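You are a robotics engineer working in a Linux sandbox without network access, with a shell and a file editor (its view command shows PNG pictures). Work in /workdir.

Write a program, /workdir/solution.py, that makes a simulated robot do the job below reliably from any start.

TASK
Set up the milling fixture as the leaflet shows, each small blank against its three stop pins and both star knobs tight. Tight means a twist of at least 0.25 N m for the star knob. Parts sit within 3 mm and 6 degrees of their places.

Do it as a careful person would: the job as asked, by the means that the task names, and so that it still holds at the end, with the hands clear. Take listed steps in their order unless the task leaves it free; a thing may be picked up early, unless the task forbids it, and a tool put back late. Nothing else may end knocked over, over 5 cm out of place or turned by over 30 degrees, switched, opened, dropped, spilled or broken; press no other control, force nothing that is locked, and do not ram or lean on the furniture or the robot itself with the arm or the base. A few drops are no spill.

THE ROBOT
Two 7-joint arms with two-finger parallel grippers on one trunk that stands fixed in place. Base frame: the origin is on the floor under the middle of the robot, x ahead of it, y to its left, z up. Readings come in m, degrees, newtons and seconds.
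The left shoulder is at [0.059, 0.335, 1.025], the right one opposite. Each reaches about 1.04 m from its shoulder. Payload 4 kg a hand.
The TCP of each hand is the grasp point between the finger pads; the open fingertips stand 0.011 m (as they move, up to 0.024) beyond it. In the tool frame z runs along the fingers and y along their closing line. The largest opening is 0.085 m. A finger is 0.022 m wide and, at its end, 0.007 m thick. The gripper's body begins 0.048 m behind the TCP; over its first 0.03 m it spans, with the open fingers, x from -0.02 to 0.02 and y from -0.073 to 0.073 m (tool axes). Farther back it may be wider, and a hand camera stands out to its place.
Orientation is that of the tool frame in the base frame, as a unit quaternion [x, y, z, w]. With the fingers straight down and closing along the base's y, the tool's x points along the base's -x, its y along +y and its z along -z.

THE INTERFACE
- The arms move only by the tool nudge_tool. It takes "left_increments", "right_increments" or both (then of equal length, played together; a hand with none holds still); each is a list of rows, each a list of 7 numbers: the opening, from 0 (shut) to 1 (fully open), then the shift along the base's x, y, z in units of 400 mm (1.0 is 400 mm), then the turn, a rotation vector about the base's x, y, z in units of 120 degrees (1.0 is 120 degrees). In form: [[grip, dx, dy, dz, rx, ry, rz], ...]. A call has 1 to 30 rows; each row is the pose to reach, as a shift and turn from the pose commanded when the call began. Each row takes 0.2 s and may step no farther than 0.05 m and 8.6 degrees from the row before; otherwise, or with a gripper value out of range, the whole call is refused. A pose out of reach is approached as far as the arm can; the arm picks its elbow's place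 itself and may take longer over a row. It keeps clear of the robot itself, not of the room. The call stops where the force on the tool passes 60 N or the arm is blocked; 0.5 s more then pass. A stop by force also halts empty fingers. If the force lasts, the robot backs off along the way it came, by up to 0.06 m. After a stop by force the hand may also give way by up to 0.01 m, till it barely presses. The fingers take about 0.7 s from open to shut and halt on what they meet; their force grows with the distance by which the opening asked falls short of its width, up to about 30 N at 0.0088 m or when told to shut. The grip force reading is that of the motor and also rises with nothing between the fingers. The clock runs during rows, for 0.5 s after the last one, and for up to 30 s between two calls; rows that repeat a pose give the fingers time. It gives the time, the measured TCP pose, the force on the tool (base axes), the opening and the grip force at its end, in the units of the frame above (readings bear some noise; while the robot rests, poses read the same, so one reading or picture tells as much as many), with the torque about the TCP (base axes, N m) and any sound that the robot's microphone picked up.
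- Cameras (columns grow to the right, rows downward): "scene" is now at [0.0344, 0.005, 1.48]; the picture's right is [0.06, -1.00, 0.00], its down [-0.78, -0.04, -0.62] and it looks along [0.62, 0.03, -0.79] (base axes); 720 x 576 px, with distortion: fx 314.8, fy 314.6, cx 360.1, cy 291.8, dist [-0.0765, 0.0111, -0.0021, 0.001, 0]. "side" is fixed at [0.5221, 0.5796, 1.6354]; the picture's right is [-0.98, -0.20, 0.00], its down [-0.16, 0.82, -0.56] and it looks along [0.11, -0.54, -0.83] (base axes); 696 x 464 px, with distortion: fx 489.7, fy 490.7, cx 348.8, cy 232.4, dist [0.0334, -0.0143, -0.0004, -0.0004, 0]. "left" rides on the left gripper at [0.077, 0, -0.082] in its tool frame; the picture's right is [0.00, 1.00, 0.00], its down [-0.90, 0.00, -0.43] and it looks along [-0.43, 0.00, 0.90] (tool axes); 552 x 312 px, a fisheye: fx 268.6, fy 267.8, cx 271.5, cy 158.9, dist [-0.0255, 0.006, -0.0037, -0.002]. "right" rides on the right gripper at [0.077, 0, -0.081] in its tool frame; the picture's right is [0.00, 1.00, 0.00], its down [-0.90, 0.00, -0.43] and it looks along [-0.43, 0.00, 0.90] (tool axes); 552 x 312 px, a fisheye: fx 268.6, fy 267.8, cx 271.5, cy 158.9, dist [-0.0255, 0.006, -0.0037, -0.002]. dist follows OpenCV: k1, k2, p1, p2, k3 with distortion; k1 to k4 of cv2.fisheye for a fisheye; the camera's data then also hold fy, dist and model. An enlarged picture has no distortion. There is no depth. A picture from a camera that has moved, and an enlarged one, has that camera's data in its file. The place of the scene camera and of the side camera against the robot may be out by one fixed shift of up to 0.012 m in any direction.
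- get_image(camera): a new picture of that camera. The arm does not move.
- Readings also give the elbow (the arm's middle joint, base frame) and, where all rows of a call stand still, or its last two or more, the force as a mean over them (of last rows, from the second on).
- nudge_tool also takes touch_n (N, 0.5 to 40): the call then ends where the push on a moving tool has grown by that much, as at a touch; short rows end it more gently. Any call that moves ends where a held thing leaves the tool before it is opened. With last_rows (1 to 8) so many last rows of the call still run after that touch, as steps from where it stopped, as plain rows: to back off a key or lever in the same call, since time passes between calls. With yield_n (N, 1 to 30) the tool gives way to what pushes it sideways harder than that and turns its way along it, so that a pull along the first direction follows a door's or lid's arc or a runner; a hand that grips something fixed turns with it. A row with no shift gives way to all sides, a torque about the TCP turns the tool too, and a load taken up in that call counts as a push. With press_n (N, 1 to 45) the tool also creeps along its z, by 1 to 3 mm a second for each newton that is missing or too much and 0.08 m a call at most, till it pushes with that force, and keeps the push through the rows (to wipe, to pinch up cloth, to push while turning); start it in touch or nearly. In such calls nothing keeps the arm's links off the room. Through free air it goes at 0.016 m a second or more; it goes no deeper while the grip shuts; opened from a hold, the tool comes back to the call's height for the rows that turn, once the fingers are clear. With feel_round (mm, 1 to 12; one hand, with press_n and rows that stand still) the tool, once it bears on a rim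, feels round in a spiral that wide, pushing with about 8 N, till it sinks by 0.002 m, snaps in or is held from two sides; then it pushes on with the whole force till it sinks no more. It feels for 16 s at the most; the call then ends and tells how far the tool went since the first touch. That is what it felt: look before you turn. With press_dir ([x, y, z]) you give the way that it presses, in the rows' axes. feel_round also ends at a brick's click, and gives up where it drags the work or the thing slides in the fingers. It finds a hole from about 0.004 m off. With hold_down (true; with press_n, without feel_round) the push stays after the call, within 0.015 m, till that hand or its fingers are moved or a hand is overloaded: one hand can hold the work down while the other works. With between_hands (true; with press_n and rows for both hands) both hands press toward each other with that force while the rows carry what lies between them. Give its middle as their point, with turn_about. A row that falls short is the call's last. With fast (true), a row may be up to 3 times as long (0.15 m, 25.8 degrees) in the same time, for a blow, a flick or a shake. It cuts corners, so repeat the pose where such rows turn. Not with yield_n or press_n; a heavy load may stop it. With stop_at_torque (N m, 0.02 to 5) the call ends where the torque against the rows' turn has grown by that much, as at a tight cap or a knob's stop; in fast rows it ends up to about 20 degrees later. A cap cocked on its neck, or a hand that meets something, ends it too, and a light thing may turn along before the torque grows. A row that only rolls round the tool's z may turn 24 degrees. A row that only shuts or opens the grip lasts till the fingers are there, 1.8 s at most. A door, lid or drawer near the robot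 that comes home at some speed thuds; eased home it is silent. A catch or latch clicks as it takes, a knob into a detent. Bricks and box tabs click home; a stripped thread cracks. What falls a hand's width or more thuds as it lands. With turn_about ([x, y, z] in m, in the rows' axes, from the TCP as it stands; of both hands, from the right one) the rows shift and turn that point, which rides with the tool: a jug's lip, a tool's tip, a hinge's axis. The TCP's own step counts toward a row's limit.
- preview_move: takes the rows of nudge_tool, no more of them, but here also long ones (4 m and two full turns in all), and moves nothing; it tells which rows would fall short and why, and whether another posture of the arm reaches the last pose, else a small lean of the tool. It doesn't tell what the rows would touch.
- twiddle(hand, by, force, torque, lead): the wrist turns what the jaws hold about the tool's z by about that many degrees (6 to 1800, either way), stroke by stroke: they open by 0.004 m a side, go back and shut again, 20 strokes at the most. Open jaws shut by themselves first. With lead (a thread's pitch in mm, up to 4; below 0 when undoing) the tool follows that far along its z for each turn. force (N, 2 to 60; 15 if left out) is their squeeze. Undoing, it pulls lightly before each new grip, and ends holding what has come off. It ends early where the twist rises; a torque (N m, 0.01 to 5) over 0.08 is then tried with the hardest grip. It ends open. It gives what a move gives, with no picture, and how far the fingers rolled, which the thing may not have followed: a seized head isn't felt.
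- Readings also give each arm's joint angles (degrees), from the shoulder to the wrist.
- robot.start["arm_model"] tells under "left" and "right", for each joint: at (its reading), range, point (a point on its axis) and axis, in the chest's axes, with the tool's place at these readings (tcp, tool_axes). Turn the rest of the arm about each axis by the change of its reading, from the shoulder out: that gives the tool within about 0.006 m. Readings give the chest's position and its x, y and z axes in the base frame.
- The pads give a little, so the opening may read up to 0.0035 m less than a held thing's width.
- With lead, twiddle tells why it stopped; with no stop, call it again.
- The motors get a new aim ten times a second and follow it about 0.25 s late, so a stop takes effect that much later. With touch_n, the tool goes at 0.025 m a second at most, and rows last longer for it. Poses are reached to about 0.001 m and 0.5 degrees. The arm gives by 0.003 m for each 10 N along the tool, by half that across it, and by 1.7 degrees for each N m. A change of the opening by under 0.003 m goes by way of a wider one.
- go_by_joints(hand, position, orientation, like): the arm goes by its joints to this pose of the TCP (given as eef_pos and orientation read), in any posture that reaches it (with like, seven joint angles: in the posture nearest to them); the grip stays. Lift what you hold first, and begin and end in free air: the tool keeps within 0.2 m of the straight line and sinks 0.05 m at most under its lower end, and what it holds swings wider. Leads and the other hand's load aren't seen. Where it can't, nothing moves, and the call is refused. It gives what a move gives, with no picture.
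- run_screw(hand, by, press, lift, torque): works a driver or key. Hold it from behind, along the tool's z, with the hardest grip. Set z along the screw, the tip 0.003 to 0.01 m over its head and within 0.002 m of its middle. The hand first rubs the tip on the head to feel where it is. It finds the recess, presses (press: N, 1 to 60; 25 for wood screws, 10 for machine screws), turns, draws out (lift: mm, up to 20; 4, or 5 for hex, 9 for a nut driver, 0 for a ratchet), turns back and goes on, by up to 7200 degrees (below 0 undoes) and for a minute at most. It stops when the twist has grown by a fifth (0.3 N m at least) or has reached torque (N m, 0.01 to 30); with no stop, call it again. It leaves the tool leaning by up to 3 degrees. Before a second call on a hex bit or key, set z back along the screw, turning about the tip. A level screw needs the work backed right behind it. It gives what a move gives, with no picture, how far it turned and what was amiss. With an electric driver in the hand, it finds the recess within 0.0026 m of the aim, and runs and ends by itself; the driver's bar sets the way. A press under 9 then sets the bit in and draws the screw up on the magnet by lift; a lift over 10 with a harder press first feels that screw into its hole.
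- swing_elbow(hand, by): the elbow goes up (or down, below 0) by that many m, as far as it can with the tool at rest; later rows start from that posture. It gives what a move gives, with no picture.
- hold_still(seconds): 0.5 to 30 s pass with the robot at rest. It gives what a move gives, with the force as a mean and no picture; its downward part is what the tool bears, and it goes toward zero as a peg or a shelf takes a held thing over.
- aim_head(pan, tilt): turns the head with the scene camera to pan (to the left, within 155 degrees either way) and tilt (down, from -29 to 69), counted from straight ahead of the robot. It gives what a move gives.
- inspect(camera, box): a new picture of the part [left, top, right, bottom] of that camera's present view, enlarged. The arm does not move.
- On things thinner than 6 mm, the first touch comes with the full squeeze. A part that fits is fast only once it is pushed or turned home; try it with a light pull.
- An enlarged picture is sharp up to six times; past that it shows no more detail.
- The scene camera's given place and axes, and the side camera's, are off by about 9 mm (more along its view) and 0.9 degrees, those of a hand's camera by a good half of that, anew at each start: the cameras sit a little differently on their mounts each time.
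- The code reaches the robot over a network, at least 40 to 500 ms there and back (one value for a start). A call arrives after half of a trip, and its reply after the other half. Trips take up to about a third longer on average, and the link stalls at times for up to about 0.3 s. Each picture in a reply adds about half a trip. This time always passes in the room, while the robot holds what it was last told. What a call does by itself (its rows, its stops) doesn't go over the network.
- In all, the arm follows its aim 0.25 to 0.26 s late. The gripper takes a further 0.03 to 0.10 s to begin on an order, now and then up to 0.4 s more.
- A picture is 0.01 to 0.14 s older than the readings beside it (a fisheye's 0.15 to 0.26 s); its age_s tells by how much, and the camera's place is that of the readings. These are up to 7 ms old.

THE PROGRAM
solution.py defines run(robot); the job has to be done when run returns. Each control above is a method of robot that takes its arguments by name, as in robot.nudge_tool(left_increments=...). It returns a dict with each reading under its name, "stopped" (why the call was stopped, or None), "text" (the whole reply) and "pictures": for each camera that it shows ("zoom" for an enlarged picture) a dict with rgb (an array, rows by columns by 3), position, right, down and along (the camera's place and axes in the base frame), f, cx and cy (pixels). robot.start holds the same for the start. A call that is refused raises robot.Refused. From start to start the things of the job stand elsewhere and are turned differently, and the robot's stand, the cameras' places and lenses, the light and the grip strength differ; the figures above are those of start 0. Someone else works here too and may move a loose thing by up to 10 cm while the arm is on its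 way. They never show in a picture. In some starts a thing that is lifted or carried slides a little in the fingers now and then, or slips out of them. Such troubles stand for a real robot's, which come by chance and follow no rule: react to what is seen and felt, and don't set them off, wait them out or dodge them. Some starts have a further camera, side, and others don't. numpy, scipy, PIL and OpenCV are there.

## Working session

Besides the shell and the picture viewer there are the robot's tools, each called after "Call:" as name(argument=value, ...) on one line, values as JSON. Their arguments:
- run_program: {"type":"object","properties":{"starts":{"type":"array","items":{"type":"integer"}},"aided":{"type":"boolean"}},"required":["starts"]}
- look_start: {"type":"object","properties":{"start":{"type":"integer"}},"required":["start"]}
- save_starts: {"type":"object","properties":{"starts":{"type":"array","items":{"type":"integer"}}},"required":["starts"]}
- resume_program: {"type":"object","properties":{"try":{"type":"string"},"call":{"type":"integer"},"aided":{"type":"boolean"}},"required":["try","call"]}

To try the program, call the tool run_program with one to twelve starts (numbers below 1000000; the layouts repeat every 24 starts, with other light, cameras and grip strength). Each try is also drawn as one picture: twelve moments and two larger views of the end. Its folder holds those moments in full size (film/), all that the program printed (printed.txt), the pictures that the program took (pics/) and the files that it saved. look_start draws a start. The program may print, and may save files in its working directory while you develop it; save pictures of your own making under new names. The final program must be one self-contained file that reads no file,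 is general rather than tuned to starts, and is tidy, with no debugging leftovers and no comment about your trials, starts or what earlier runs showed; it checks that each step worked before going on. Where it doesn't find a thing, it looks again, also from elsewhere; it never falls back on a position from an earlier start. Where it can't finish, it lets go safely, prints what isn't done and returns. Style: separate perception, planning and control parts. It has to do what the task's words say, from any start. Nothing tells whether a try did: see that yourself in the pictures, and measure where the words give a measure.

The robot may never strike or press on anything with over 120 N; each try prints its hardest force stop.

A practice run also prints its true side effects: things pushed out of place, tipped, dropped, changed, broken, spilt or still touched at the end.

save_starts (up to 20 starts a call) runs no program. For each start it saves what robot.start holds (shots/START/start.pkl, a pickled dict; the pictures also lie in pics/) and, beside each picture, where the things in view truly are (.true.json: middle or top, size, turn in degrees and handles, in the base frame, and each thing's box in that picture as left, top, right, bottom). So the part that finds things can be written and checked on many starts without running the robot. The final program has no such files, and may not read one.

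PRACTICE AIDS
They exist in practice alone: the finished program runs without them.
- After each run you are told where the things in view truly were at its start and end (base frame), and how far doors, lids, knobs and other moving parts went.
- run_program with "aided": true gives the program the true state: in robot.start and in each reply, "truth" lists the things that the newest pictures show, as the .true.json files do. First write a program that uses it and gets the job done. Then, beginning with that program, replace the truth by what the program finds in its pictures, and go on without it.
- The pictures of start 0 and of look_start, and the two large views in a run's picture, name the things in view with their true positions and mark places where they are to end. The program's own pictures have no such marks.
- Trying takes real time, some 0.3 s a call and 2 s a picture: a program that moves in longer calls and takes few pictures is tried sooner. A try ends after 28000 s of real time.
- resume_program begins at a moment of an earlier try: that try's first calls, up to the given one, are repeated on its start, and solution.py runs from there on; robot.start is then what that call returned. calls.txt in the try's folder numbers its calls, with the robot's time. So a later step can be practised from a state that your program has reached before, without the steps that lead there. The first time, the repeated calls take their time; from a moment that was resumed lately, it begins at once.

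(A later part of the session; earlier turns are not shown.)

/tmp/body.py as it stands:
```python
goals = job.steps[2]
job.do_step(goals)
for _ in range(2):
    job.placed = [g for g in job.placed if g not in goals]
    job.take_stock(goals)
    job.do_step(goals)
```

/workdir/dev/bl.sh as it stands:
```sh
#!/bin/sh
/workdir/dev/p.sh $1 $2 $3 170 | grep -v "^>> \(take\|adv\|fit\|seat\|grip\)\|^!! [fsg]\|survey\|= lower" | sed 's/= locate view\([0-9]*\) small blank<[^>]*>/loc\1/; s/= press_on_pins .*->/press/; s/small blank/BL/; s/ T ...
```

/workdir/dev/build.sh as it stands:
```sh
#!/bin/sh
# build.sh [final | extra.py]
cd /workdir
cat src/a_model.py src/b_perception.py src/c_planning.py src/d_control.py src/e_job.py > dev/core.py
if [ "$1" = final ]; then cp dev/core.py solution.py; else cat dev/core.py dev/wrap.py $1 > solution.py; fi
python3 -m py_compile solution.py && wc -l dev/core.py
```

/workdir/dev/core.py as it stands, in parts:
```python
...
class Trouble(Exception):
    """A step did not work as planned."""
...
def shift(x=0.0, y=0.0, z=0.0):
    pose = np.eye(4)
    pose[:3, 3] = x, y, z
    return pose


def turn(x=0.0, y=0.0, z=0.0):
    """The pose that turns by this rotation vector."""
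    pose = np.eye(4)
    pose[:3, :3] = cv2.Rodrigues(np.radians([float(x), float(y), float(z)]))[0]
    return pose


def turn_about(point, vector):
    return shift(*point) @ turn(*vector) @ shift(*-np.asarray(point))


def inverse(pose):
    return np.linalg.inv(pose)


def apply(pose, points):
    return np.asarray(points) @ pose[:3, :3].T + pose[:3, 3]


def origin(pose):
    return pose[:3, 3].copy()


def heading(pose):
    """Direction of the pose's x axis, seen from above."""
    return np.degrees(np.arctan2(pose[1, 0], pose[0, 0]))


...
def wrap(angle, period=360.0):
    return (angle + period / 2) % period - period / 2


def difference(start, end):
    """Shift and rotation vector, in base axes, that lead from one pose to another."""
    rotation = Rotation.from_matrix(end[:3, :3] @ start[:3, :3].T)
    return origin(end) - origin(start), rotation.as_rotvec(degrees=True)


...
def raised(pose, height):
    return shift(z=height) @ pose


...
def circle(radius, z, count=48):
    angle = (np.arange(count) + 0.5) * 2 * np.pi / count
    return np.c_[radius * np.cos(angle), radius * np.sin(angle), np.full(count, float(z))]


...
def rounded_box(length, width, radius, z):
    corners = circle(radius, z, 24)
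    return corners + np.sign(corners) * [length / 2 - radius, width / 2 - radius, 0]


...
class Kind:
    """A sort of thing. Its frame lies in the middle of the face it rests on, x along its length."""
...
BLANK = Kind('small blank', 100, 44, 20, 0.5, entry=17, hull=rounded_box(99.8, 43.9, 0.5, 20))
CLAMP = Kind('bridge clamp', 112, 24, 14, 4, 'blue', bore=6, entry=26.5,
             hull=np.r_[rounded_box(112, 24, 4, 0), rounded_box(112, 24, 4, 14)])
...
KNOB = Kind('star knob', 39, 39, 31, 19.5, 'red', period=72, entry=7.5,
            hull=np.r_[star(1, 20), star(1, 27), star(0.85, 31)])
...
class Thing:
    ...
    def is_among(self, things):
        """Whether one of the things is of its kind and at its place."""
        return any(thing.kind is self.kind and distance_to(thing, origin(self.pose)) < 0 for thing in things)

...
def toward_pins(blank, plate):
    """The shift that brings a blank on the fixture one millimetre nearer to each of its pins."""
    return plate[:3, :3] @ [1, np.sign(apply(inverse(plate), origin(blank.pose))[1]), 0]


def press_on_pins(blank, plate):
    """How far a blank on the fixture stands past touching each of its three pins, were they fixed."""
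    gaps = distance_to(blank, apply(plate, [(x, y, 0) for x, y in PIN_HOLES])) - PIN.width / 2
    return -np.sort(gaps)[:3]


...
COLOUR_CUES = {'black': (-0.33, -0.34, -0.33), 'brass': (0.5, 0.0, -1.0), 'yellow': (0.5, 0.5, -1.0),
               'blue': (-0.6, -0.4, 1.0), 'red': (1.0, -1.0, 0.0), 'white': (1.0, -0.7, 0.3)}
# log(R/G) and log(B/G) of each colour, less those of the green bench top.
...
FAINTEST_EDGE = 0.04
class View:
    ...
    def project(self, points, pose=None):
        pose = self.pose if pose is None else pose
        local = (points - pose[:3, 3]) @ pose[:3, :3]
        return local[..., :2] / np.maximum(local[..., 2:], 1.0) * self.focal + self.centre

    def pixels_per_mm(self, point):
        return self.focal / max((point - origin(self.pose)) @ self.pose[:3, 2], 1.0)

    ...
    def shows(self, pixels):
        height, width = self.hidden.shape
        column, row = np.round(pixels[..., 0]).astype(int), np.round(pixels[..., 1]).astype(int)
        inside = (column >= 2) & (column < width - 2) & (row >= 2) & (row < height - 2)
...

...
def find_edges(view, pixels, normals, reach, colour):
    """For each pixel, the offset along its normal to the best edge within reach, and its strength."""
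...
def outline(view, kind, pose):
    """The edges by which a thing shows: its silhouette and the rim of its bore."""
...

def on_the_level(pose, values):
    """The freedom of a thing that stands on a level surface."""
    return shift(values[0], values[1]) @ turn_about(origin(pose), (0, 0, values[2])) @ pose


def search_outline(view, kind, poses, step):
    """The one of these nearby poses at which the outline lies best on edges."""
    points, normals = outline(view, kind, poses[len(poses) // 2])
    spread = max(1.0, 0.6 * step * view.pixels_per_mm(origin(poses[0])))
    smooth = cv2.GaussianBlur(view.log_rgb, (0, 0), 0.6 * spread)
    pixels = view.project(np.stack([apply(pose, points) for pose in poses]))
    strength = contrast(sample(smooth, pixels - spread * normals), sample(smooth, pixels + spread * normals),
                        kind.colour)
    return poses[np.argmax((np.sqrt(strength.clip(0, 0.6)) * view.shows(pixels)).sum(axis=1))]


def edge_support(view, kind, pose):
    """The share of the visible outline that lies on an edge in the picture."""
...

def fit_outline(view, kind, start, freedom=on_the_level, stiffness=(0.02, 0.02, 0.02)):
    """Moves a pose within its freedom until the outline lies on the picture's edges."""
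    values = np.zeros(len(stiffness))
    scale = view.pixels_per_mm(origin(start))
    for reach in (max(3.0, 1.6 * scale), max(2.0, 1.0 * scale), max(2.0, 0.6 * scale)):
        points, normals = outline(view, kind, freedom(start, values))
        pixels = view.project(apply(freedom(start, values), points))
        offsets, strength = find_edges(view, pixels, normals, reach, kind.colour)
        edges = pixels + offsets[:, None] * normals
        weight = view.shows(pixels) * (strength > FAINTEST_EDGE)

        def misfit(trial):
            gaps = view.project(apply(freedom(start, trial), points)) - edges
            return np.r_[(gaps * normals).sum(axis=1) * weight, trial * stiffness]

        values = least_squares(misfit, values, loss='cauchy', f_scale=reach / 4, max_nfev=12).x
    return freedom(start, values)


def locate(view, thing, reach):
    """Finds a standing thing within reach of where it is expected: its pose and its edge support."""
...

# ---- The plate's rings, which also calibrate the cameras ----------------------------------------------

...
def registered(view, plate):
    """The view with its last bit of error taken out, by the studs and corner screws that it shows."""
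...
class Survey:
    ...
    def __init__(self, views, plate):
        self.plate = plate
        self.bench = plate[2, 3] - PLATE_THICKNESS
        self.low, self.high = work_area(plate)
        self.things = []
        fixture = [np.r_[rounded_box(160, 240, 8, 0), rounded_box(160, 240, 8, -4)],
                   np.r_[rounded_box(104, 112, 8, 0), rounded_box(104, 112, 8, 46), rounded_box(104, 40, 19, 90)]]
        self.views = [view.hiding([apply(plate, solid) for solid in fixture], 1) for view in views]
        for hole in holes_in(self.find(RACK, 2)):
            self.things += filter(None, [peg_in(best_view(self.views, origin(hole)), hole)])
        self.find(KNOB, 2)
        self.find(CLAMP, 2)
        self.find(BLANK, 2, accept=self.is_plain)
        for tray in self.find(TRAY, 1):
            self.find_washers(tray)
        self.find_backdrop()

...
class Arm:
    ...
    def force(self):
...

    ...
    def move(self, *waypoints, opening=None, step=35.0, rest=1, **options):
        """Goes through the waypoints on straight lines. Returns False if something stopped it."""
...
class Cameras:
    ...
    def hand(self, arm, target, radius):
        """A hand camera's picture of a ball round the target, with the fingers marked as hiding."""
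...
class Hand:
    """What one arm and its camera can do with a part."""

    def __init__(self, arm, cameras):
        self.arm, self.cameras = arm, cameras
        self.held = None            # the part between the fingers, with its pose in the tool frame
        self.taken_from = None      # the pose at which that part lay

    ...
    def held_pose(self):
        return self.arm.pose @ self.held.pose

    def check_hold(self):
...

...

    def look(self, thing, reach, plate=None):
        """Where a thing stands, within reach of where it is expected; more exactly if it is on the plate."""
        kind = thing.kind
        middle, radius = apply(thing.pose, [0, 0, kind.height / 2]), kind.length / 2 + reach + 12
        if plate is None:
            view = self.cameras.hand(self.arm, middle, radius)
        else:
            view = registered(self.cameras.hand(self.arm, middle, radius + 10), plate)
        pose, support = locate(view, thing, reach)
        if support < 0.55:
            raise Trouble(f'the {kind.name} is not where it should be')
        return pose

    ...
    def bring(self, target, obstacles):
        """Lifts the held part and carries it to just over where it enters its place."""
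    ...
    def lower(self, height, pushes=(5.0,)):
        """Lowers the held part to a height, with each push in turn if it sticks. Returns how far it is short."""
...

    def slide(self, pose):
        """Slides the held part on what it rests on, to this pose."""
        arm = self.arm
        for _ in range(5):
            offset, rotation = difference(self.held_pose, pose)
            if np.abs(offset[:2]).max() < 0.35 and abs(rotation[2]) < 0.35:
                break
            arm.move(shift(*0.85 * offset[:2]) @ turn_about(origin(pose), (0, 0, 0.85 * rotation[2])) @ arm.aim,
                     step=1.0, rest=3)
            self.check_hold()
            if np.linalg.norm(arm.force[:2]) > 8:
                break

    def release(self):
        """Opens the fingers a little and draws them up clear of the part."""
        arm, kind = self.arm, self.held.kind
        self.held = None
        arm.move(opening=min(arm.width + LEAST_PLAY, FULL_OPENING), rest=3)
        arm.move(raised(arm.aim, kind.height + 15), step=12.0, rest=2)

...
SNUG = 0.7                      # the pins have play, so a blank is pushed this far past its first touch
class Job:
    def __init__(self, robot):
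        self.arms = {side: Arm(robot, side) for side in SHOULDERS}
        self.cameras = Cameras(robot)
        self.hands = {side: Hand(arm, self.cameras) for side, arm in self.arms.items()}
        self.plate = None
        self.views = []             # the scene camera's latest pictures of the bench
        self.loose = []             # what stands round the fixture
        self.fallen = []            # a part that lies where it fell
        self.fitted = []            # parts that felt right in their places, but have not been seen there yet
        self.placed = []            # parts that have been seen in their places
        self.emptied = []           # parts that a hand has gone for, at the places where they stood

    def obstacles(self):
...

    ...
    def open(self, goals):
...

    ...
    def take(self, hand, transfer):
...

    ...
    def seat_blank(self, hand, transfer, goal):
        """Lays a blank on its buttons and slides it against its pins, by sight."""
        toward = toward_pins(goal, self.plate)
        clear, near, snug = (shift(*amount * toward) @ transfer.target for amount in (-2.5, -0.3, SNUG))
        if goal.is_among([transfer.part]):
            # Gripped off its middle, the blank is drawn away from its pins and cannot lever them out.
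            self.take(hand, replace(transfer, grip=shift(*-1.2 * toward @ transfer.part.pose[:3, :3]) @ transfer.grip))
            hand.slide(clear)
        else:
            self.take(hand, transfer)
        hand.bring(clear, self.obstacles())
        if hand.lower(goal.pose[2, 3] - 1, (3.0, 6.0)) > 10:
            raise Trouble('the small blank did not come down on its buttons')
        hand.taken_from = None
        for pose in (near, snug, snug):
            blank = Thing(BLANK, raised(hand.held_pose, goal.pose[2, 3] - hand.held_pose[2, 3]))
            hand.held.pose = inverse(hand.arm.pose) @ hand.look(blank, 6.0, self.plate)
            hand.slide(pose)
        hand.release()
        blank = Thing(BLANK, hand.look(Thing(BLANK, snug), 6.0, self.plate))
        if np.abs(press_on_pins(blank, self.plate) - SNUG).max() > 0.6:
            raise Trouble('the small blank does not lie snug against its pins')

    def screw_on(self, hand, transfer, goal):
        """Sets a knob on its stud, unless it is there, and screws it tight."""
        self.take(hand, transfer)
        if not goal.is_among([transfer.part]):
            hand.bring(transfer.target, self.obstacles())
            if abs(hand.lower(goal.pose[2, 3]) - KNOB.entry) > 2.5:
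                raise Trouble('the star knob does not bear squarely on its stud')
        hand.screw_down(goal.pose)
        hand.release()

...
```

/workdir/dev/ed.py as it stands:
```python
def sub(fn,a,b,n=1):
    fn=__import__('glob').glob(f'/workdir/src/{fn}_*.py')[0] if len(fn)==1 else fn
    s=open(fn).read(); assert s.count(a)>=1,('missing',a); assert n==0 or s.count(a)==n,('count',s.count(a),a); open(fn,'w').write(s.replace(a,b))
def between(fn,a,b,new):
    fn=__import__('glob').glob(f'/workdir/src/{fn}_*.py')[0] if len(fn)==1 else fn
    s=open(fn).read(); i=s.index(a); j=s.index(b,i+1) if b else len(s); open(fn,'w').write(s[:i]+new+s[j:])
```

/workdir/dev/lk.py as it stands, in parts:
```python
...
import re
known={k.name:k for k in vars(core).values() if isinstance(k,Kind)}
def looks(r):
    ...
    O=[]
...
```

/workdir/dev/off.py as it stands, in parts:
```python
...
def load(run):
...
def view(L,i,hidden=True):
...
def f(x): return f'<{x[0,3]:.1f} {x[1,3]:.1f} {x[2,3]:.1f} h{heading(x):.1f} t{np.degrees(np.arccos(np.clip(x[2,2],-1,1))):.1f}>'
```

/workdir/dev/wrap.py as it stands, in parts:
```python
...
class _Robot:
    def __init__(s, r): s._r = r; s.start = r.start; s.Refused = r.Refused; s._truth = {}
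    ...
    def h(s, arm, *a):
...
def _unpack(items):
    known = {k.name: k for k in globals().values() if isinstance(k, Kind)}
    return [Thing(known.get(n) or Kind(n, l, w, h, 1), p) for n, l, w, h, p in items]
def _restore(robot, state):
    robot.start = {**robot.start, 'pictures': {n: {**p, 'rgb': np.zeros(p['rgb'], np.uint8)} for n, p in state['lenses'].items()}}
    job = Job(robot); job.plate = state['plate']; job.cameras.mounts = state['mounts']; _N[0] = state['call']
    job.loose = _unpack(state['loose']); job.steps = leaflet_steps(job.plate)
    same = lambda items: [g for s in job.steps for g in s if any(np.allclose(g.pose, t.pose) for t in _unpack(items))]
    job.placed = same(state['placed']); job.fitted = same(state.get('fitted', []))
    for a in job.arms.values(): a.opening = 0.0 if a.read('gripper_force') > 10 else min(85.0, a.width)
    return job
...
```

View /tmp/m0.png

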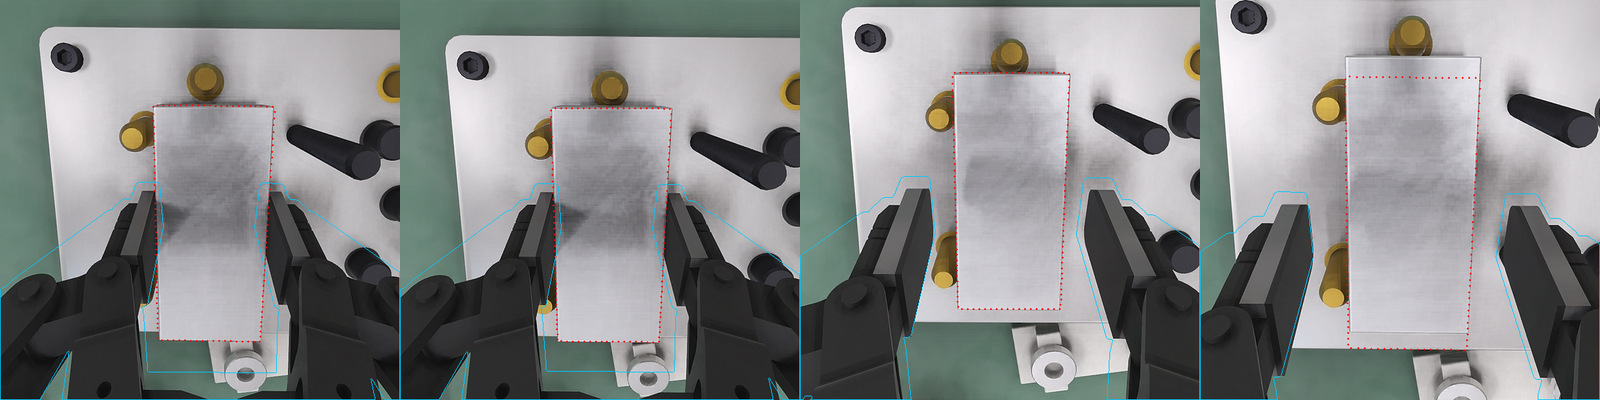

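```bash
cd /workdir/dev; python3 - <<'E'
from lk import *
L=load('../runs/022_start33'); O=[]
for i,p in ((1,shift(721.8,80.1,776.4)),(4,shift(726.4,83.6,776.4)),(8,shift(726.4,83.6,776.4))):
    v=view(L,i); q=fit_outline(v,BLANK,p); print(v.rgb.shape,v.pixels_per_mm(origin(q)),f(q),edge_support(v,BLANK,q))
    pts,n=outline(v,BLANK,q); px=v.project(apply(q,pts)); near=max(1.2,.55*v.pixels_per_mm(origin(q))); o,s=find_edges(v,px,n,2.5*near,'grey')
    lo=px.min(0).astype(int)-22; hi=px.max(0).astype(int)+22; im=cv2.resize(v.rgb[lo[1]:hi[1],lo[0]:hi[0]],None,fx=2.5,fy=2.5,interpolation=cv2.INTER_CUBIC)
    for u,k,oo,ss in zip(px,n,o,s):
        cv2.circle(im,tuple(np.round((u+k*(oo+6)-lo+.5)*2.5).astype(int).tolist()),2,(0,0,255) if ss<.04 else (255,0,0) if abs(oo)>near else (0,200,0),-1)
    O.append(cv2.resize(im,None,fx=800/im.shape[0],fy=800/im.shape[0])[:799])
cv2.imwrite('/tmp/m0.png',np.hstack(O)[...,::-1])
E
```

```text
(552, 552, 3) 2.9722324304573275 <721.3 80.2 776.4 h-0.1 t0.0> 0.6813186813186813
(552, 552, 3) 3.033998932583134 <726.3 83.4 776.4 h-0.3 t0.0> 0.6916666666666667
(552, 552, 3) 3.526226324075525 <726.2 83.4 776.4 h-0.6 t0.0> 0.7666666666666667
```

View /tmp/m0.png

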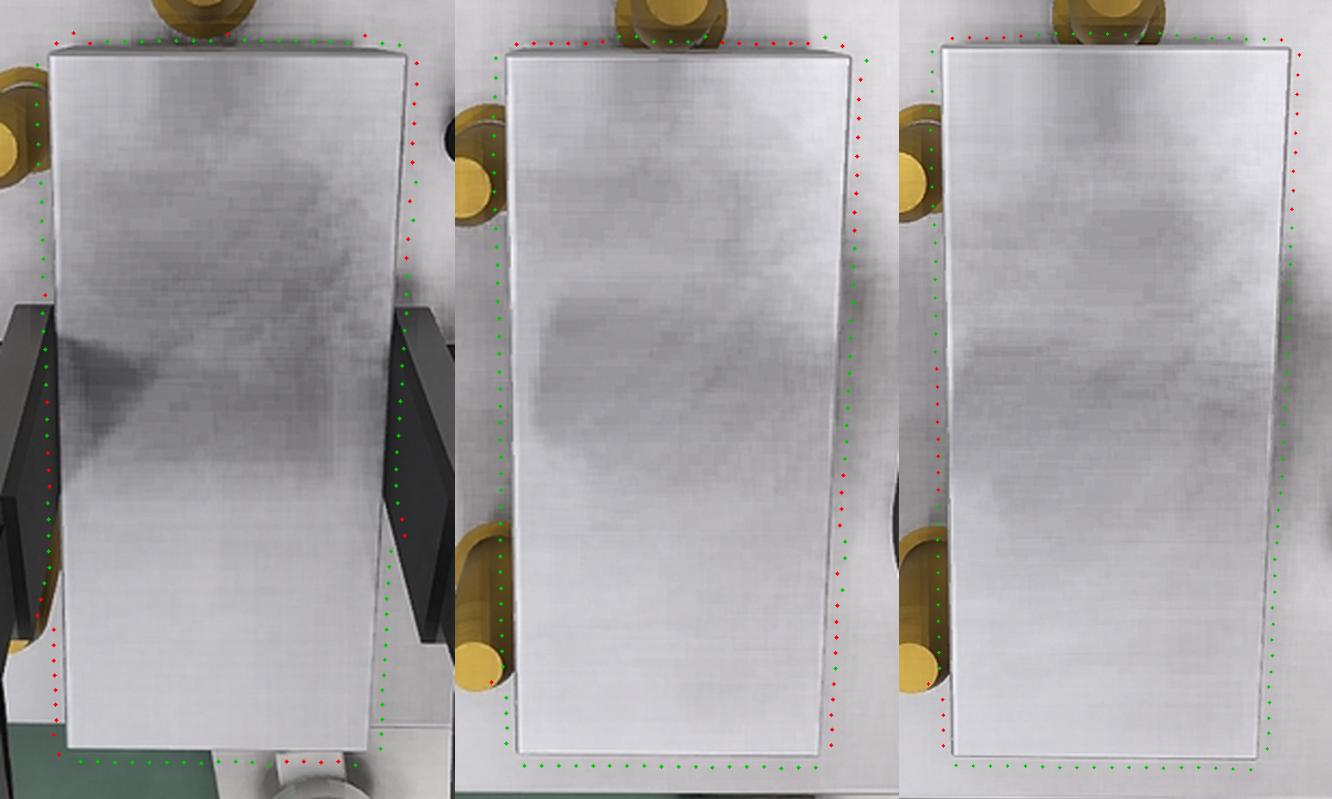

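```bash
cd /workdir/dev; cat > /tmp/t.py <<'E'
from lk import *
import pickle
D=[]
for r in ['019_start5','019_start6','019_start7','021_start25','021_start26','021_start29','021_start30','021_start33','020_start0','020_start1','020_start3','020_start4','020_start8','022_start33']:
    L=load('../runs/'+r); n={}
    for i,kind,p,reach,q,s in looks(r):
        if kind is BLANK and s>0.63 and not (r[:3]=='020' and q[2,3]>750):
            v=view(L,i); c='scene' if v.name=='scene' else 'bench' if q[2,3]<750 else 'held' if L['tools'][i][2] else 'plate'
            n[c]=n.get(c,0)+1
            if n[c]<=(6 if c=='held' else 2): D.append((r,i,c,v,q))
pickle.dump(D,open('/tmp/blanks.pkl','wb'))
c0=core.contrast
for neg in (1,.5,.25,0):
  def con(a,b,col):
    st=a-b; m=st.mean(-1); return np.maximum(m,-neg*m)+np.abs(st[...,0]+st[...,2]-2*st[...,1])/2
  core.contrast=con
  for d in ((0.15,) if neg==1 else (0.15,0.5,0.8)):
    K=replace(BLANK,hull=rounded_box(100-d,44-d,.5,20)); S={}
    for r,i,c,v,q in D: S.setdefault(c,[]).append(locate(v,Thing(K,q),2.0)[1])
    print(neg,d,{c:(len(s),round(min(s),2),round(np.mean(s),2)) for c,s in S.items()})
E
python3 - </tmp/t.py | sed 's/np.float64//g'
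```

```text
1 0.15 {'bench': (28, (0.85), (0.97)), 'plate': (15, (0.65), (0.78)), 'scene': (16, (0.68), (0.96)), 'held': (5, (0.71), (0.83))}
0.5 0.15 {'bench': (28, (0.85), (0.97)), 'plate': (15, (0.53), (0.74)), 'scene': (16, (0.68), (0.96)), 'held': (5, (0.72), (0.83))}
0.5 0.5 {'bench': (28, (0.5), (0.86)), 'plate': (15, (0.78), (0.9)), 'scene': (16, (0.73), (0.96)), 'held': (5, (0.76), (0.84))}
0.5 0.8 {'bench': (28, (0.5), (0.64)), 'plate': (15, (0.88), (0.96)), 'scene': (16, (0.7), (0.88)), 'held': (5, (0.73), (0.83))}
0.25 0.15 {'bench': (28, (0.85), (0.97)), 'plate': (15, (0.54), (0.73)), 'scene': (16, (0.68), (0.96)), 'held': (5, (0.7), (0.82))}
0.25 0.5 {'bench': (28, (0.5), (0.86)), 'plate': (15, (0.77), (0.89)), 'scene': (16, (0.73), (0.96)), 'held': (5, (0.76), (0.84))}
0.25 0.8 {'bench': (28, (0.5), (0.64)), 'plate': (15, (0.89), (0.96)), 'scene': (16, (0.7), (0.88)), 'held': (5, (0.73), (0.83))}
0 0.15 {'bench': (28, (0.85), (0.97)), 'plate': (15, (0.53), (0.72)), 'scene': (16, (0.68), (0.96)), 'held': (5, (0.7), (0.82))}
0 0.5 {'bench': (28, (0.5), (0.86)), 'plate': (15, (0.76), (0.88)), 'scene': (16, (0.73), (0.96)), 'held': (5, (0.76), (0.84))}
0 0.8 {'bench': (28, (0.5), (0.64)), 'plate': (15, (0.88), (0.96)), 'scene': (16, (0.72), (0.88)), 'held': (5, (0.73), (0.83))}
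```

```bash
cd /workdir/dev; cat > /tmp/t.py <<'E'
from lk import *
import pickle,inspect
D=pickle.load(open('/tmp/blanks.pkl','rb'))
core.COLOUR_CUES['bright']=(.33,.34,.33)
for d in (0.6,0.8,1.0):
    K=replace(BLANK,colour='bright',hull=rounded_box(100-d,44-d,.5,20)); S={}
    for r,i,c,v,q in D: S.setdefault(c,[]).append(locate(v,Thing(K,q),2.0)[1])
    print(d,{c:(len(s),round(min(s),2),round(np.mean(s),2)) for c,s in S.items()})
K=replace(BLANK,colour='bright',hull=rounded_box(99.2,43.2,.5,20)); rng=np.random.default_rng(0)
src=inspect.getsource(core.search_outline)
for clip in (0.6,0.3,0.15):
    exec(src.replace('clip(0, 0.6)',f'clip(0, {clip})'),vars(core)); E={}
    for r,i,c,v,q in D:
        if c=='scene': continue
        k=K if c!='bench' else BLANK
        q=locate(v,Thing(k,q),1.0)[0]
        for _ in range(5):
            p,s=locate(v,Thing(k,on_the_level(q,rng.uniform(-1,1,3)*[5,3,2])),7.0); E.setdefault(c,[]).append(np.abs(origin(p)-origin(q)).max())
    print(clip,{c:(np.mean(np.array(e)>1).round(2),np.percentile(e,90).round(2)) for c,e in E.items()})
E
python3 - </tmp/t.py | sed 's/np.float64//g'
```

```text
0.6 {'bench': (28, (0.5), (0.81)), 'plate': (15, (0.84), (0.94)), 'scene': (16, (0.74), (0.96)), 'held': (5, (0.75), (0.84))}
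0.8 {'bench': (28, (0.5), (0.65)), 'plate': (15, (0.89), (0.96)), 'scene': (16, (0.73), (0.91)), 'held': (5, (0.73), (0.84))}
1.0 {'bench': (28, (0.48), (0.54)), 'plate': (15, (0.85), (0.95)), 'scene': (16, (0.54), (0.69)), 'held': (5, (0.67), (0.75))}
0.6 {'bench': ((0.0), (0.04)), 'plate': ((0.0), (0.01)), 'held': ((0.0), (0.01))}
0.3 {'bench': ((0.0), (0.03)), 'plate': ((0.0), (0.01)), 'held': ((0.0), (0.01))}
0.15 {'bench': ((0.0), (0.04)), 'plate': ((0.0), (0.01)), 'held': ((0.0), (0.01))}
```

```bash
cd /workdir/dev; python3 - <<'E'
from ed import *
sub('a',"CLAMP = Kind('bridge clamp'","""# Against the plate, which is as grey as itself, a blank shows by the bright inner edge of its bevel.
BLANK_ON_PLATE = replace(BLANK, colour='bright', hull=rounded_box(99.2, 43.2, 0.5, 20))
CLAMP = Kind('bridge clamp'""")
sub('b',"'white': (1.0, -0.7, 0.3)}","'white': (1.0, -0.7, 0.3),\n               'bright': (0.66, 0.67, 0.67)}")
between('d','    def look(self, thing, reach, plate=None):','        if support < 0.55:','''    def look(self, thing, reach):
        """Where a thing stands, within reach of where it is expected."""
        kind = thing.kind
        middle, radius = apply(thing.pose, [0, 0, kind.height / 2]), kind.length / 2 + reach + 12
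        if kind is BLANK and thing.pose[2, 3] > self.plate[2, 3]:
            view = registered(self.cameras.hand(self.arm, middle, radius + 10), self.plate)
            pose, support = locate(view, Thing(BLANK_ON_PLATE, thing.pose), reach)
        else:
            pose, support = locate(self.cameras.hand(self.arm, middle, radius), thing, reach)
''')
sub('d','''    def __init__(self, arm, cameras):
        self.arm, self.cameras = arm, cameras
''','''    def __init__(self, arm, cameras, plate):
        self.arm, self.cameras, self.plate = arm, cameras, plate
''')
between('d','    def slide(self, pose):','    def release(self):','''    def slide(self, pose, reach=3.0):
        """Looks how the held part lies in the fingers and slides it to this pose, its weight on what is under it."""
        arm = self.arm
        level = shift(*origin(self.held_pose)[:2], pose[2, 3]) @ turn(z=heading(self.held_pose))
        self.held.pose = inverse(arm.pose) @ self.look(Thing(self.held.kind, level), reach)
        for _ in range(5):
            offset, rotation = difference(self.held_pose, pose)
            if np.abs(offset[:2]).max() < 0.35 and abs(rotation[2]) < 0.35:
                break
            step = shift(*0.8 * offset[:2], np.clip(0.15 * arm.force[2], -0.3, 0.3))
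            arm.move(step @ turn_about(origin(pose), (0, 0, 0.8 * rotation[2])) @ arm.aim, step=1.0, rest=3)
            self.check_hold()
            if np.linalg.norm(arm.force[:2]) > 5:
                break

''')
sub('e','''        self.hands = {side: Hand(arm, self.cameras) for side, arm in self.arms.items()}
''','''        self.hands = {}
''')
sub('e','''        self.plate = plate
''','''        self.plate = plate
        self.hands = {side: Hand(arm, self.cameras, plate) for side, arm in self.arms.items()}
''')
between('e','        toward = toward_pins(goal, self.plate)','    def screw_on(','''        toward = toward_pins(goal, self.plate)
        clear, near, snug = (shift(*amount * toward) @ transfer.target for amount in (-2.5, -0.8, SNUG))
        if goal.is_among([transfer.part]):
            # Gripped off its middle, the blank is drawn away from its pins and cannot lever them out.
            self.take(hand, replace(transfer, grip=shift(*-1.2 * toward @ transfer.part.pose[:3, :3]) @ transfer.grip))
        else:
            self.take(hand, transfer)
            hand.bring(clear, self.obstacles())
            hand.slide(raised(clear, hand.held_pose[2, 3] - clear[2, 3]), reach=7.0)
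            if hand.lower(clear[2, 3] - 1.2, (4.0, 6.0)) > 10:
                raise Trouble('the small blank did not come down on its buttons')
            hand.taken_from = None
        for pose in (near, snug, snug):
            hand.slide(pose)
        hand.release()
        if np.abs(press_on_pins(Thing(BLANK, hand.look(Thing(BLANK, snug), 3.0)), self.plate) - SNUG).max() > 0.7:
            raise Trouble('the small blank does not lie snug against its pins')

''')
sub('/workdir/dev/wrap.py',"job.cameras.mounts = state['mounts'];","job.cameras.mounts = state['mounts']; job.hands = {s: Hand(a, job.cameras, job.plate) for s, a in job.arms.items()};")
sub('/workdir/dev/wrap.py',"known = {k.name: k for k in globals().values() if isinstance(k, Kind)}","known = {k.name: k for k in list(globals().values())[::-1] if isinstance(k, Kind)}")
for fn in ('lk.py','fal.py'): sub('/workdir/dev/'+fn,"for k in vars(core).values() if","for k in list(vars(core).values())[::-1] if")
E
grep -l "vars(core).values()" *.py; ./build.sh; python3 - <<'E'
from lk import *
L=load('../runs/022_start33')
for i,kind,p,reach,q,s in looks('022_start33'):
    v=view(L,i)
    if kind is BLANK and v.name!='scene' and p[2,3]>770 and reach in (6,7): q2,s2=locate(v,Thing(BLANK_ON_PLATE,p),7.0); print(i,f(q),s,f(q2),round(s2,2))
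E
```

```text
fal.py
lk.py
show.py
1831 dev/core.py
1 <721.8 80.1 776.4 h-179.7 t0.0> 0.6 <721.4 80.3 776.4 h-179.7 t0.0> 0.95
2 <723.9 83.5 776.4 h-179.7 t0.0> 0.87 <723.7 83.2 776.4 h-179.7 t0.0> 0.9
3 <725.1 84.8 776.4 h179.8 t0.0> 0.89 <724.8 84.3 776.4 h179.8 t0.0> 0.73
4 <726.8 83.7 776.4 h-179.8 t0.0> 0.64 <726.1 83.6 776.4 h179.8 t0.0> 0.96
8 <719.3 83.5 776.4 h-0.5 t0.0> 0.62 <726.2 83.4 776.4 h-0.3 t0.0> 1.0
140 <723.9 -3.2 776.4 h179.8 t0.0> 0.69 <723.8 -2.8 776.4 h179.9 t0.0> 0.79
141 <724.7 -4.2 776.4 h-179.5 t0.0> 0.84 <724.8 -3.8 776.4 h-179.5 t0.0> 0.86
142 <726.1 -5.1 776.4 h180.0 t0.0> 0.91 <725.9 -4.6 776.4 h-179.9 t0.0> 0.93
143 <725.5 -5.7 776.4 h-180.0 t0.0> 0.8 <725.4 -5.6 776.4 h180.0 t0.0> 0.99
```

```bash
cd /workdir/dev; python3 resume.py 021_start33:184 021_start26:175 /tmp/body.py
```

```text
1831 dev/core.py
```

Call:
resume_program(try="021_start33", call=184, aided=true)

```text
start 33: the program ran to its end; ended at 694 s after 142 calls; force stops 0; side effects: none; picture: runs/023_start33/film.png
truly, at the start (base frame, m): rest button middle [0.554, 0.316, 0.759], turned -86.0 degrees; rest button middle [0.557, 0.27, 0.759], turned -86.0 degrees; rest button middle [0.56, 0.224, 0.759], turned -86.0 degrees; rest button middle [0.6, 0.319, 0.759], turned -86.0 degrees; rest button middle [0.603, 0.273, 0.759], turned -86.0 degrees; rest button middle [0.606, 0.228, 0.759], turned -86.0 degrees; stop pin middle [0.602, -0.202, 0.767], turned -66.0 degrees; stop pin middle [0.62, -0.244, 0.767], turned -66.0 degrees; stop pin middle [0.639, -0.287, 0.767], turned -66.0 degrees; stop pin middle [0.644, -0.184, 0.767], turned -66.0 degrees; stop pin middle [0.663, -0.226, 0.767], turned -66.0 degrees; stop pin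 middle [0.681, -0.268, 0.767], turned -66.0 degrees; small blank middle [0.754, 0.222, 0.75], turned -115.0 degrees; bridge clamp middle [0.715, 0.347, 0.747], turned 2.0 degrees; thick washer middle [0.609, 0.057, 0.754], turned -81.0 degrees; small blank middle [0.842, -0.167, 0.75], turned -98.0 degrees
truly, at the end (base frame, m): rest button middle [0.689, 0.08, 0.765], turned -105.0 degrees; rest button middle [0.689, 0.0, 0.765], turned -60.0 degrees; rest button middle [0.755, 0.0, 0.765], turned -119.0 degrees; rest button middle [0.723, 0.094, 0.765], turned -120.0 degrees; rest button middle [0.755, 0.08, 0.765], turned -106.0 degrees; rest button middle [0.723, -0.014, 0.765], turned -119.0 degrees; stop pin middle [0.689, -0.033, 0.773], turned -4.0 degrees; stop pin middle [0.782, 0.084, 0.773], turned -31.0 degrees; stop pin middle [0.759, -0.032, 0.773], turned -60.0 degrees; stop pin middle [0.759, 0.112, 0.773], turned -30.0 degrees; stop pin middle [0.689, 0.112, 0.773], turned -31.0 degrees; stop pin middle [0.781, -0.004, 0.773], turned -45.0 degrees; small blank middle [0.726, 0.084, 0.786], turned -90.0 degrees; bridge clamp middle [0.715, 0.347, 0.747], turned 2.0 degrees; thick washer middle [0.609, 0.057, 0.754], turned -81.0 degrees; small blank middle [0.725, -0.005, 0.786], turned -90.0 degrees
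real 220s cpu 22s
```

```bash
cd /workdir/dev; cat > seat.py <<'E'
"""seat.py RUN...: in-hand looks, max pin tilt and final presses of each blank seating"""
import re,sys
for r in sys.argv[1:]:
    out=''; on=False
    for l in open(f'/workdir/runs/{r}/trace.txt'):
        if l.startswith('>> seat_blank'): on=True; out=r+':'; mt=0; n=0
        if not on: continue
        if re.match(r'\d+ t',l): n+=1; F=re.search(r'F \[(.*?)\]',l)[1].split()[2] if ' g0 ' in l else globals().get('F')
        m=re.search(r'small blank<.*-> \(<(\S+) (\S+) (7[7-9]\S+|8\S+) h(\S+) \S+ (\S+)\)',l)
        if m: out+=f' {m[1][1:]},{m[2]}/{m[5][1:]}'
        m=re.search(r'truth stop pin.*tilt (\d+)',l)
        if m: mt=max(mt,int(m[1]))
        if '= press_on_pins' in l or l.startswith('!! seat_blank'): print(out,'moves',n,'tilt',mt,'Fz',F,l.split('->')[-1].strip()[:70]); on=False
E
python3 seat.py 023_start33
```

```text
023_start33: 22.3,80.8/.82 21.8,80.5/.82 24.3,82.7/.78 25.5,83.9/.98 25.3,83.8/.93 moves 14 tilt 0 Fz -1.4 [0.5 0.5 0.5] 0.0s
023_start33: 22.6,-2.6/.80 22.5,-2.3/.90 24.3,-4.1/.82 25.8,-5.6/.92 25.8,-5.4/.95 moves 18 tilt 5 Fz -0.1 [0.8 0.7 0.7] 0.0s
023_start33: 25.5,83.7/.99 25.3,81.7/.96 23.9,82.0/.67 26.3,84.0/.78 25.5,83.9/.97 moves 15 tilt 4 Fz 0. [0.7 0.6 0.6] 0.0s
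023_start33: 25.8,-5.4/.93 25.9,-5.3/.84 23.8,-3.4/.94 25.7,-5.5/.89 25.7,-5.4/.95 moves 13 tilt 2 Fz 0.1 [0.8 0.7 0.5] 0.0s
023_start33: 25.6,83.8/.99 25.3,82.1/.91 24.1,82.6/.95 25.5,83.7/.93 26.0,83.6/.99 moves 14 tilt 4 Fz 0.3 [1.1 0.5 0.3] 0.0s
023_start33: 25.7,-5.4/.96 25.4,-5.5/.64 24.2,-3.8/.71 25.5,-5.6/.60 25.3,-5.4/.93 moves 15 tilt 0 Fz -0.7 [0.8 0.6 0.3] 0.0s
```

Call:
resume_program(try="021_start26", call=175, aided=true)

```text
start 26: the program ran to its end; ended at 661 s after 193 calls; force stops 0; side effects: none; picture: runs/024_start26/film.png
truly, at the start (base frame, m): rest button middle [0.577, 0.335, 0.759], turned -82.0 degrees; rest button middle [0.583, 0.29, 0.759], turned -82.0 degrees; rest button middle [0.59, 0.244, 0.759], turned -82.0 degrees; rest button middle [0.622, 0.342, 0.759], turned -82.0 degrees; rest button middle [0.629, 0.296, 0.759], turned -82.0 degrees; rest button middle [0.635, 0.251, 0.759], turned -82.0 degrees; stop pin middle [0.564, -0.178, 0.767], turned -76.0 degrees; stop pin middle [0.575, -0.223, 0.767], turned -76.0 degrees; stop pin middle [0.586, -0.268, 0.767], turned -76.0 degrees; stop pin middle [0.608, -0.167, 0.767], turned -76.0 degrees; stop pin middle [0.62, -0.212, 0.767], turned -76.0 degrees; stop pin middle [0.631, -0.256, 0.767], turned -76.0 degrees; small blank middle [0.772, 0.183, 0.75], turned -91.0 degrees; bridge clamp middle [0.766, 0.341, 0.747], turned 30.0 degrees; thick washer middle [0.553, 0.047, 0.754], turned -92.0 degrees; small blank middle [0.773, -0.157, 0.75], turned -105.0 degrees
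truly, at the end (base frame, m): rest button middle [0.723, 0.094, 0.765], turned -106.0 degrees; rest button middle [0.689, 0.0, 0.765], turned -61.0 degrees; rest button middle [0.755, 0.0, 0.765], turned -120.0 degrees; rest button middle [0.689, 0.08, 0.765], turned -90.0 degrees; rest button middle [0.755, 0.08, 0.765], turned -107.0 degrees; rest button middle [0.723, -0.014, 0.765], turned -60.0 degrees; stop pin middle [0.782, -0.004, 0.773], turned -59.0 degrees; stop pin middle [0.689, 0.113, 0.773], turned -44.0 degrees; stop pin middle [0.689, -0.033, 0.773], turned -34.0 degrees; stop pin middle [0.759, 0.112, 0.773], turned -36.0 degrees; stop pin middle [0.782, 0.084, 0.773], turned -47.0 degrees; stop pin middle [0.759, -0.033, 0.773], turned -79.0 degrees; small blank middle [0.726, -0.005, 0.786], turned -90.0 degrees; bridge clamp middle [0.766, 0.341, 0.747], turned 30.0 degrees; thick washer middle [0.553, 0.047, 0.754], turned -92.0 degrees; small blank middle [0.726, 0.085, 0.786], turned -90.0 degrees
Trying again, as the small blank does not lie snug against its pins.
real 250s cpu 36s
```

```bash
cd /workdir/dev; python3 seat.py 024_start26; cat > /tmp/t.py <<'E'
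from lk import *
def free(pose,x): return shift(z=x[3])@on_the_level(pose,x)
for r in ('023_start33','024_start26'):
  L=load('../runs/'+r); out=[]
  for i,kind,p,reach,q,s in looks(r):
    v=view(L,i)
    if kind is BLANK and v.name!='scene' and p[2,3]>770:
        v=registered(v,L['plate']); q2=fit_outline(v,BLANK_ON_PLATE,q,free,(.02,.02,.02,.02)); h=L['tools'][i]
        out.append(f"{'H' if h[2] else 'o'}{s:.2f}>{edge_support(v,BLANK_ON_PLATE,q2):.2f}{(origin(q2)-origin(q))[[0,2]].round(1)}")
  print(' '.join(out))
E
python3 - </tmp/t.py
```

```text
024_start26: 22.2,82.4/.96 22.3,82.4/.93 24.2,83.8/.97 25.9,85.8/.94 25.6,85.4/.99 moves 28 tilt 5 Fz -0.1 [1.  0.8 0.6] 0.0s
024_start26: 23.2,-0.7/.73 23.0,-1.5/.95 23.5,-3.0/.99 25.6,-4.2/.95 25.3,-4.4/.94 moves 22 tilt 3 Fz 0.1 [0.9 0.8 0.3] 0.0s
024_start26: 25.7,85.4/.97 25.5,85.1/.75 24.5,83.8/.74 25.6,85.1/.76 25.6,85.0/.97 moves 10 tilt 0 Fz 0.1 [0.6 0.5 0.4] 0.0s
024_start26: 25.4,-4.3/.97 25.4,-2.9/.79 24.4,-3.1/.99 25.4,-3.6/.98 25.4,-4.7/.97 moves 13 tilt 2 Fz -0.1 [1.3 1.  0.4] 0.0s
024_start26: 25.7,85.0/.97 25.4,84.7/.75 24.5,83.8/.74 26.4,84.4/.89 26.3,85.2/.00 moves 14 tilt 0 Fz -0.2 [1.3 0.9 0.5] 0.0s
024_start26: 25.4,-4.7/.99 25.5,-3.1/.76 24.5,-2.4/.97 26.2,-4.4/.77 26.4,-4.6/.97 moves 20 tilt 2 Fz 0. [1.5 1.1 1. ] 0.0s
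024_start26: 26.2,-4.5/.97 26.5,-3.3/.77 24.1,-2.4/.93 25.3,-4.1/.77 26.0,-4.7/.99 moves 11 tilt 0 Fz 0.1 [1.1 1.1 1. ] 0.0s
H0.82>0.96[0.  1.1] H0.82>0.96[0.1 0.8] H0.78>0.96[0.1 1. ] H0.98>0.98[0.1 0.4] o0.93>0.93[0.1 0.3] H0.80>0.91[0.2 0.8] H0.90>0.89[0.1 0.2] H0.82>0.84[0.1 0.2] H0.92>0.95[0.1 0.2] o0.95>0.99[0.3 0.6] o0.99>0.97[-0.2 -0.3] H0.96>0.96[0.1 0.1] H0.67>0.95[0.2 1.6] H0.78>0.98[0.  0.9] o0.97>0.96[-0.  -0.2] o0.93>0.98[0.3 0.8] H0.84>0.92[0.1 0.7] H0.94>0.93[0.1 0.5] H0.89>0.91[0.1 0.6] o0.95>0.98[0.1 0.4] o0.99>0.96[-0.3 -0.4] H0.91>0.94[0.1 0.2] H0.95>0.95[0. 0.] H0.93>0.93[0.1 0.3] o0.99>0.96[-0.2 -0.3] o0.96>1.00[0.2 0.4] H0.64>0.82[0.1 1.1] H0.71>0.82[0.2 1.1] H0.60>0.84[0.1 1.7] o0.93>0.94[0.4 0.8]
H0.96>0.97[-0.   0.2] H0.93>0.94[ 0. -0.] H0.97>0.97[ 0.  -0.1] H0.94>0.94[-0.   0.3] o0.99>0.97[-0. -0.] H0.73>0.96[0.1 1. ] H0.95>0.93[0.  0.4] H0.99>0.99[-0.   0.3] H0.95>0.95[0.  0.7] o0.94>0.97[0.3 0.6] o0.97>0.99[0.1 0.3] H0.75>0.75[0.1 0.3] H0.74>0.80[0.  1.1] H0.76>0.78[0.1 0.3] o0.97>0.97[0.  0.3] o0.97>0.97[0.1 0.6] H0.79>1.00[0.1 0.8] H0.99>0.98[0.2 0.7] H0.98>0.96[0.1 0.7] o0.97>0.97[0.1 0.3] o0.97>0.97[0.1 0.2] H0.75>0.75[0.  0.1] H0.74>0.84[0.  1.1] H0.89>0.91[0.1 0.2] o1.00>1.00[-0. -0.] o0.99>0.99[0.1 0.3] H0.76>0.93[0.1 1.1] H0.97>0.97[0.1 0.6] H0.77>0.82[0.1 1.7] o0.97>0.97[0.  0.1] o0.97>0.97[0.3 1. ] H0.77>0.83[0.  1.9] H0.93>0.95[0.1 0.4] H0.77>0.97[0.  0.9] o0.99>0.99[0.1 0.4]
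```

```bash
cd /workdir/dev; python3 - <<'E'
from ed import *
between('b','def on_the_level(pose, values):','def search_outline(','''def nudged(pose, values):
    """The pose of a level thing, shifted along x, y and z and turned about the upright."""
    return shift(*values[:3]) @ turn_about(origin(pose), (0, 0, values[3])) @ pose


''')
between('b','def fit_outline(','# ---- The plate','''def fit_outline(view, kind, start):
    """Moves a pose until the outline lies on the picture's edges. Only a blank on the plate may rise or sink."""
    values = np.zeros(4)
    stiffness = np.where([True, True, kind is BLANK_ON_PLATE, kind.period], 0.02, 50.0)
    scale = view.pixels_per_mm(origin(start))
    for reach in (max(3.0, 1.6 * scale), max(2.0, 1.0 * scale), max(2.0, 0.6 * scale)):
        points, normals = outline(view, kind, nudged(start, values))
        pixels = view.project(apply(nudged(start, values), points))
        offsets, strength = find_edges(view, pixels, normals, reach, kind.colour)
        edges = pixels + offsets[:, None] * normals
        weight = view.shows(pixels) * (strength > FAINTEST_EDGE)

        def misfit(trial):
            gaps = view.project(apply(nudged(start, trial), points)) - edges
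            return np.r_[(gaps * normals).sum(axis=1) * weight, trial * stiffness]

        values = least_squares(misfit, values, loss='cauchy', f_scale=reach / 4, max_nfev=12).x
    return nudged(start, values)


def locate(view, thing, reach):
    """Finds a standing thing within reach of where it is expected: its pose and its edge support."""
    kind = thing.kind
    step, swing = max(1.0, reach / 10), 36.0 if kind is KNOB else 6.0
    offsets = np.arange(-np.ceil(reach / step), np.ceil(reach / step) + 1) * step
    turns = np.linspace(-swing, swing, 2 * int(swing * kind.length / 250) + 3) if kind.period else [0.0]
    headings = [nudged(thing.pose, (0, 0, 0, angle)) for angle in turns]
    poses = [shift(x, y) @ pose for pose in headings for x in offsets for y in offsets]
    pose = fit_outline(view, kind, search_outline(view, kind, poses, step))
    return pose, edge_support(view, kind, pose)


''')
# a frozen freedom must stay frozen under the robust loss
sub('b','''    values = np.zeros(4)
    stiffness = np.where([True, True, kind is BLANK_ON_PLATE, kind.period], 0.02, 50.0)
''','''    values = np.zeros(4)
    free = np.array([True, True, kind is BLANK_ON_PLATE, kind.period > 0])
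''')
sub('b','''nudged(start, trial), points)) - edges
            return np.r_[(gaps * normals).sum(axis=1) * weight, trial * stiffness]''','''nudged(start, free * trial), points)) - edges
            return np.r_[(gaps * normals).sum(axis=1) * weight, 0.02 * trial]''')
sub('b',"values = least_squares(misfit, values, loss='cauchy'","values = free * least_squares(misfit, values, loss='cauchy'")
E
./build.sh; grep -n on_the_level core.py; python3 - <<'E'
from lk import *
for r in ('021_start30','024_start26'):
  L=load('../runs/'+r); E={}
  for i,kind,p,reach,q,s in looks(r):
    v=view(L,i)
    if s>.6:
        if kind is BLANK and v.name!='scene' and p[2,3]>770:
            if r[:3]=='021': continue
            kind=BLANK_ON_PLATE; v=registered(v,L['plate'])
        q2,s2=locate(v,Thing(kind,p),reach); E.setdefault(kind.name+kind.colour,[]).append((np.abs(origin(q2)-origin(q))[:2].max(),s,s2))
  for k,e in E.items(): e=np.array(e); print(k,len(e),e[:,0].max().round(2),e[:,1:].min(0))
E
```

```text
1831 dev/core.py
rest buttonblack 6 0.04 [1. 1.]
stop pinbrass 6 0.05 [0.72 0.72]
small blankgrey 12 0.12 [0.65 0.64]
bridge clampblue 6 0.06 [0.7  0.71]
thick washergrey 5 0.06 [0.68 0.68]
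star knobred 5 0.07 [0.86 0.86]
small blankgrey 14 0.08 [0.91 0.91]
small blankbright 35 0.32 [0.73 0.75]
```

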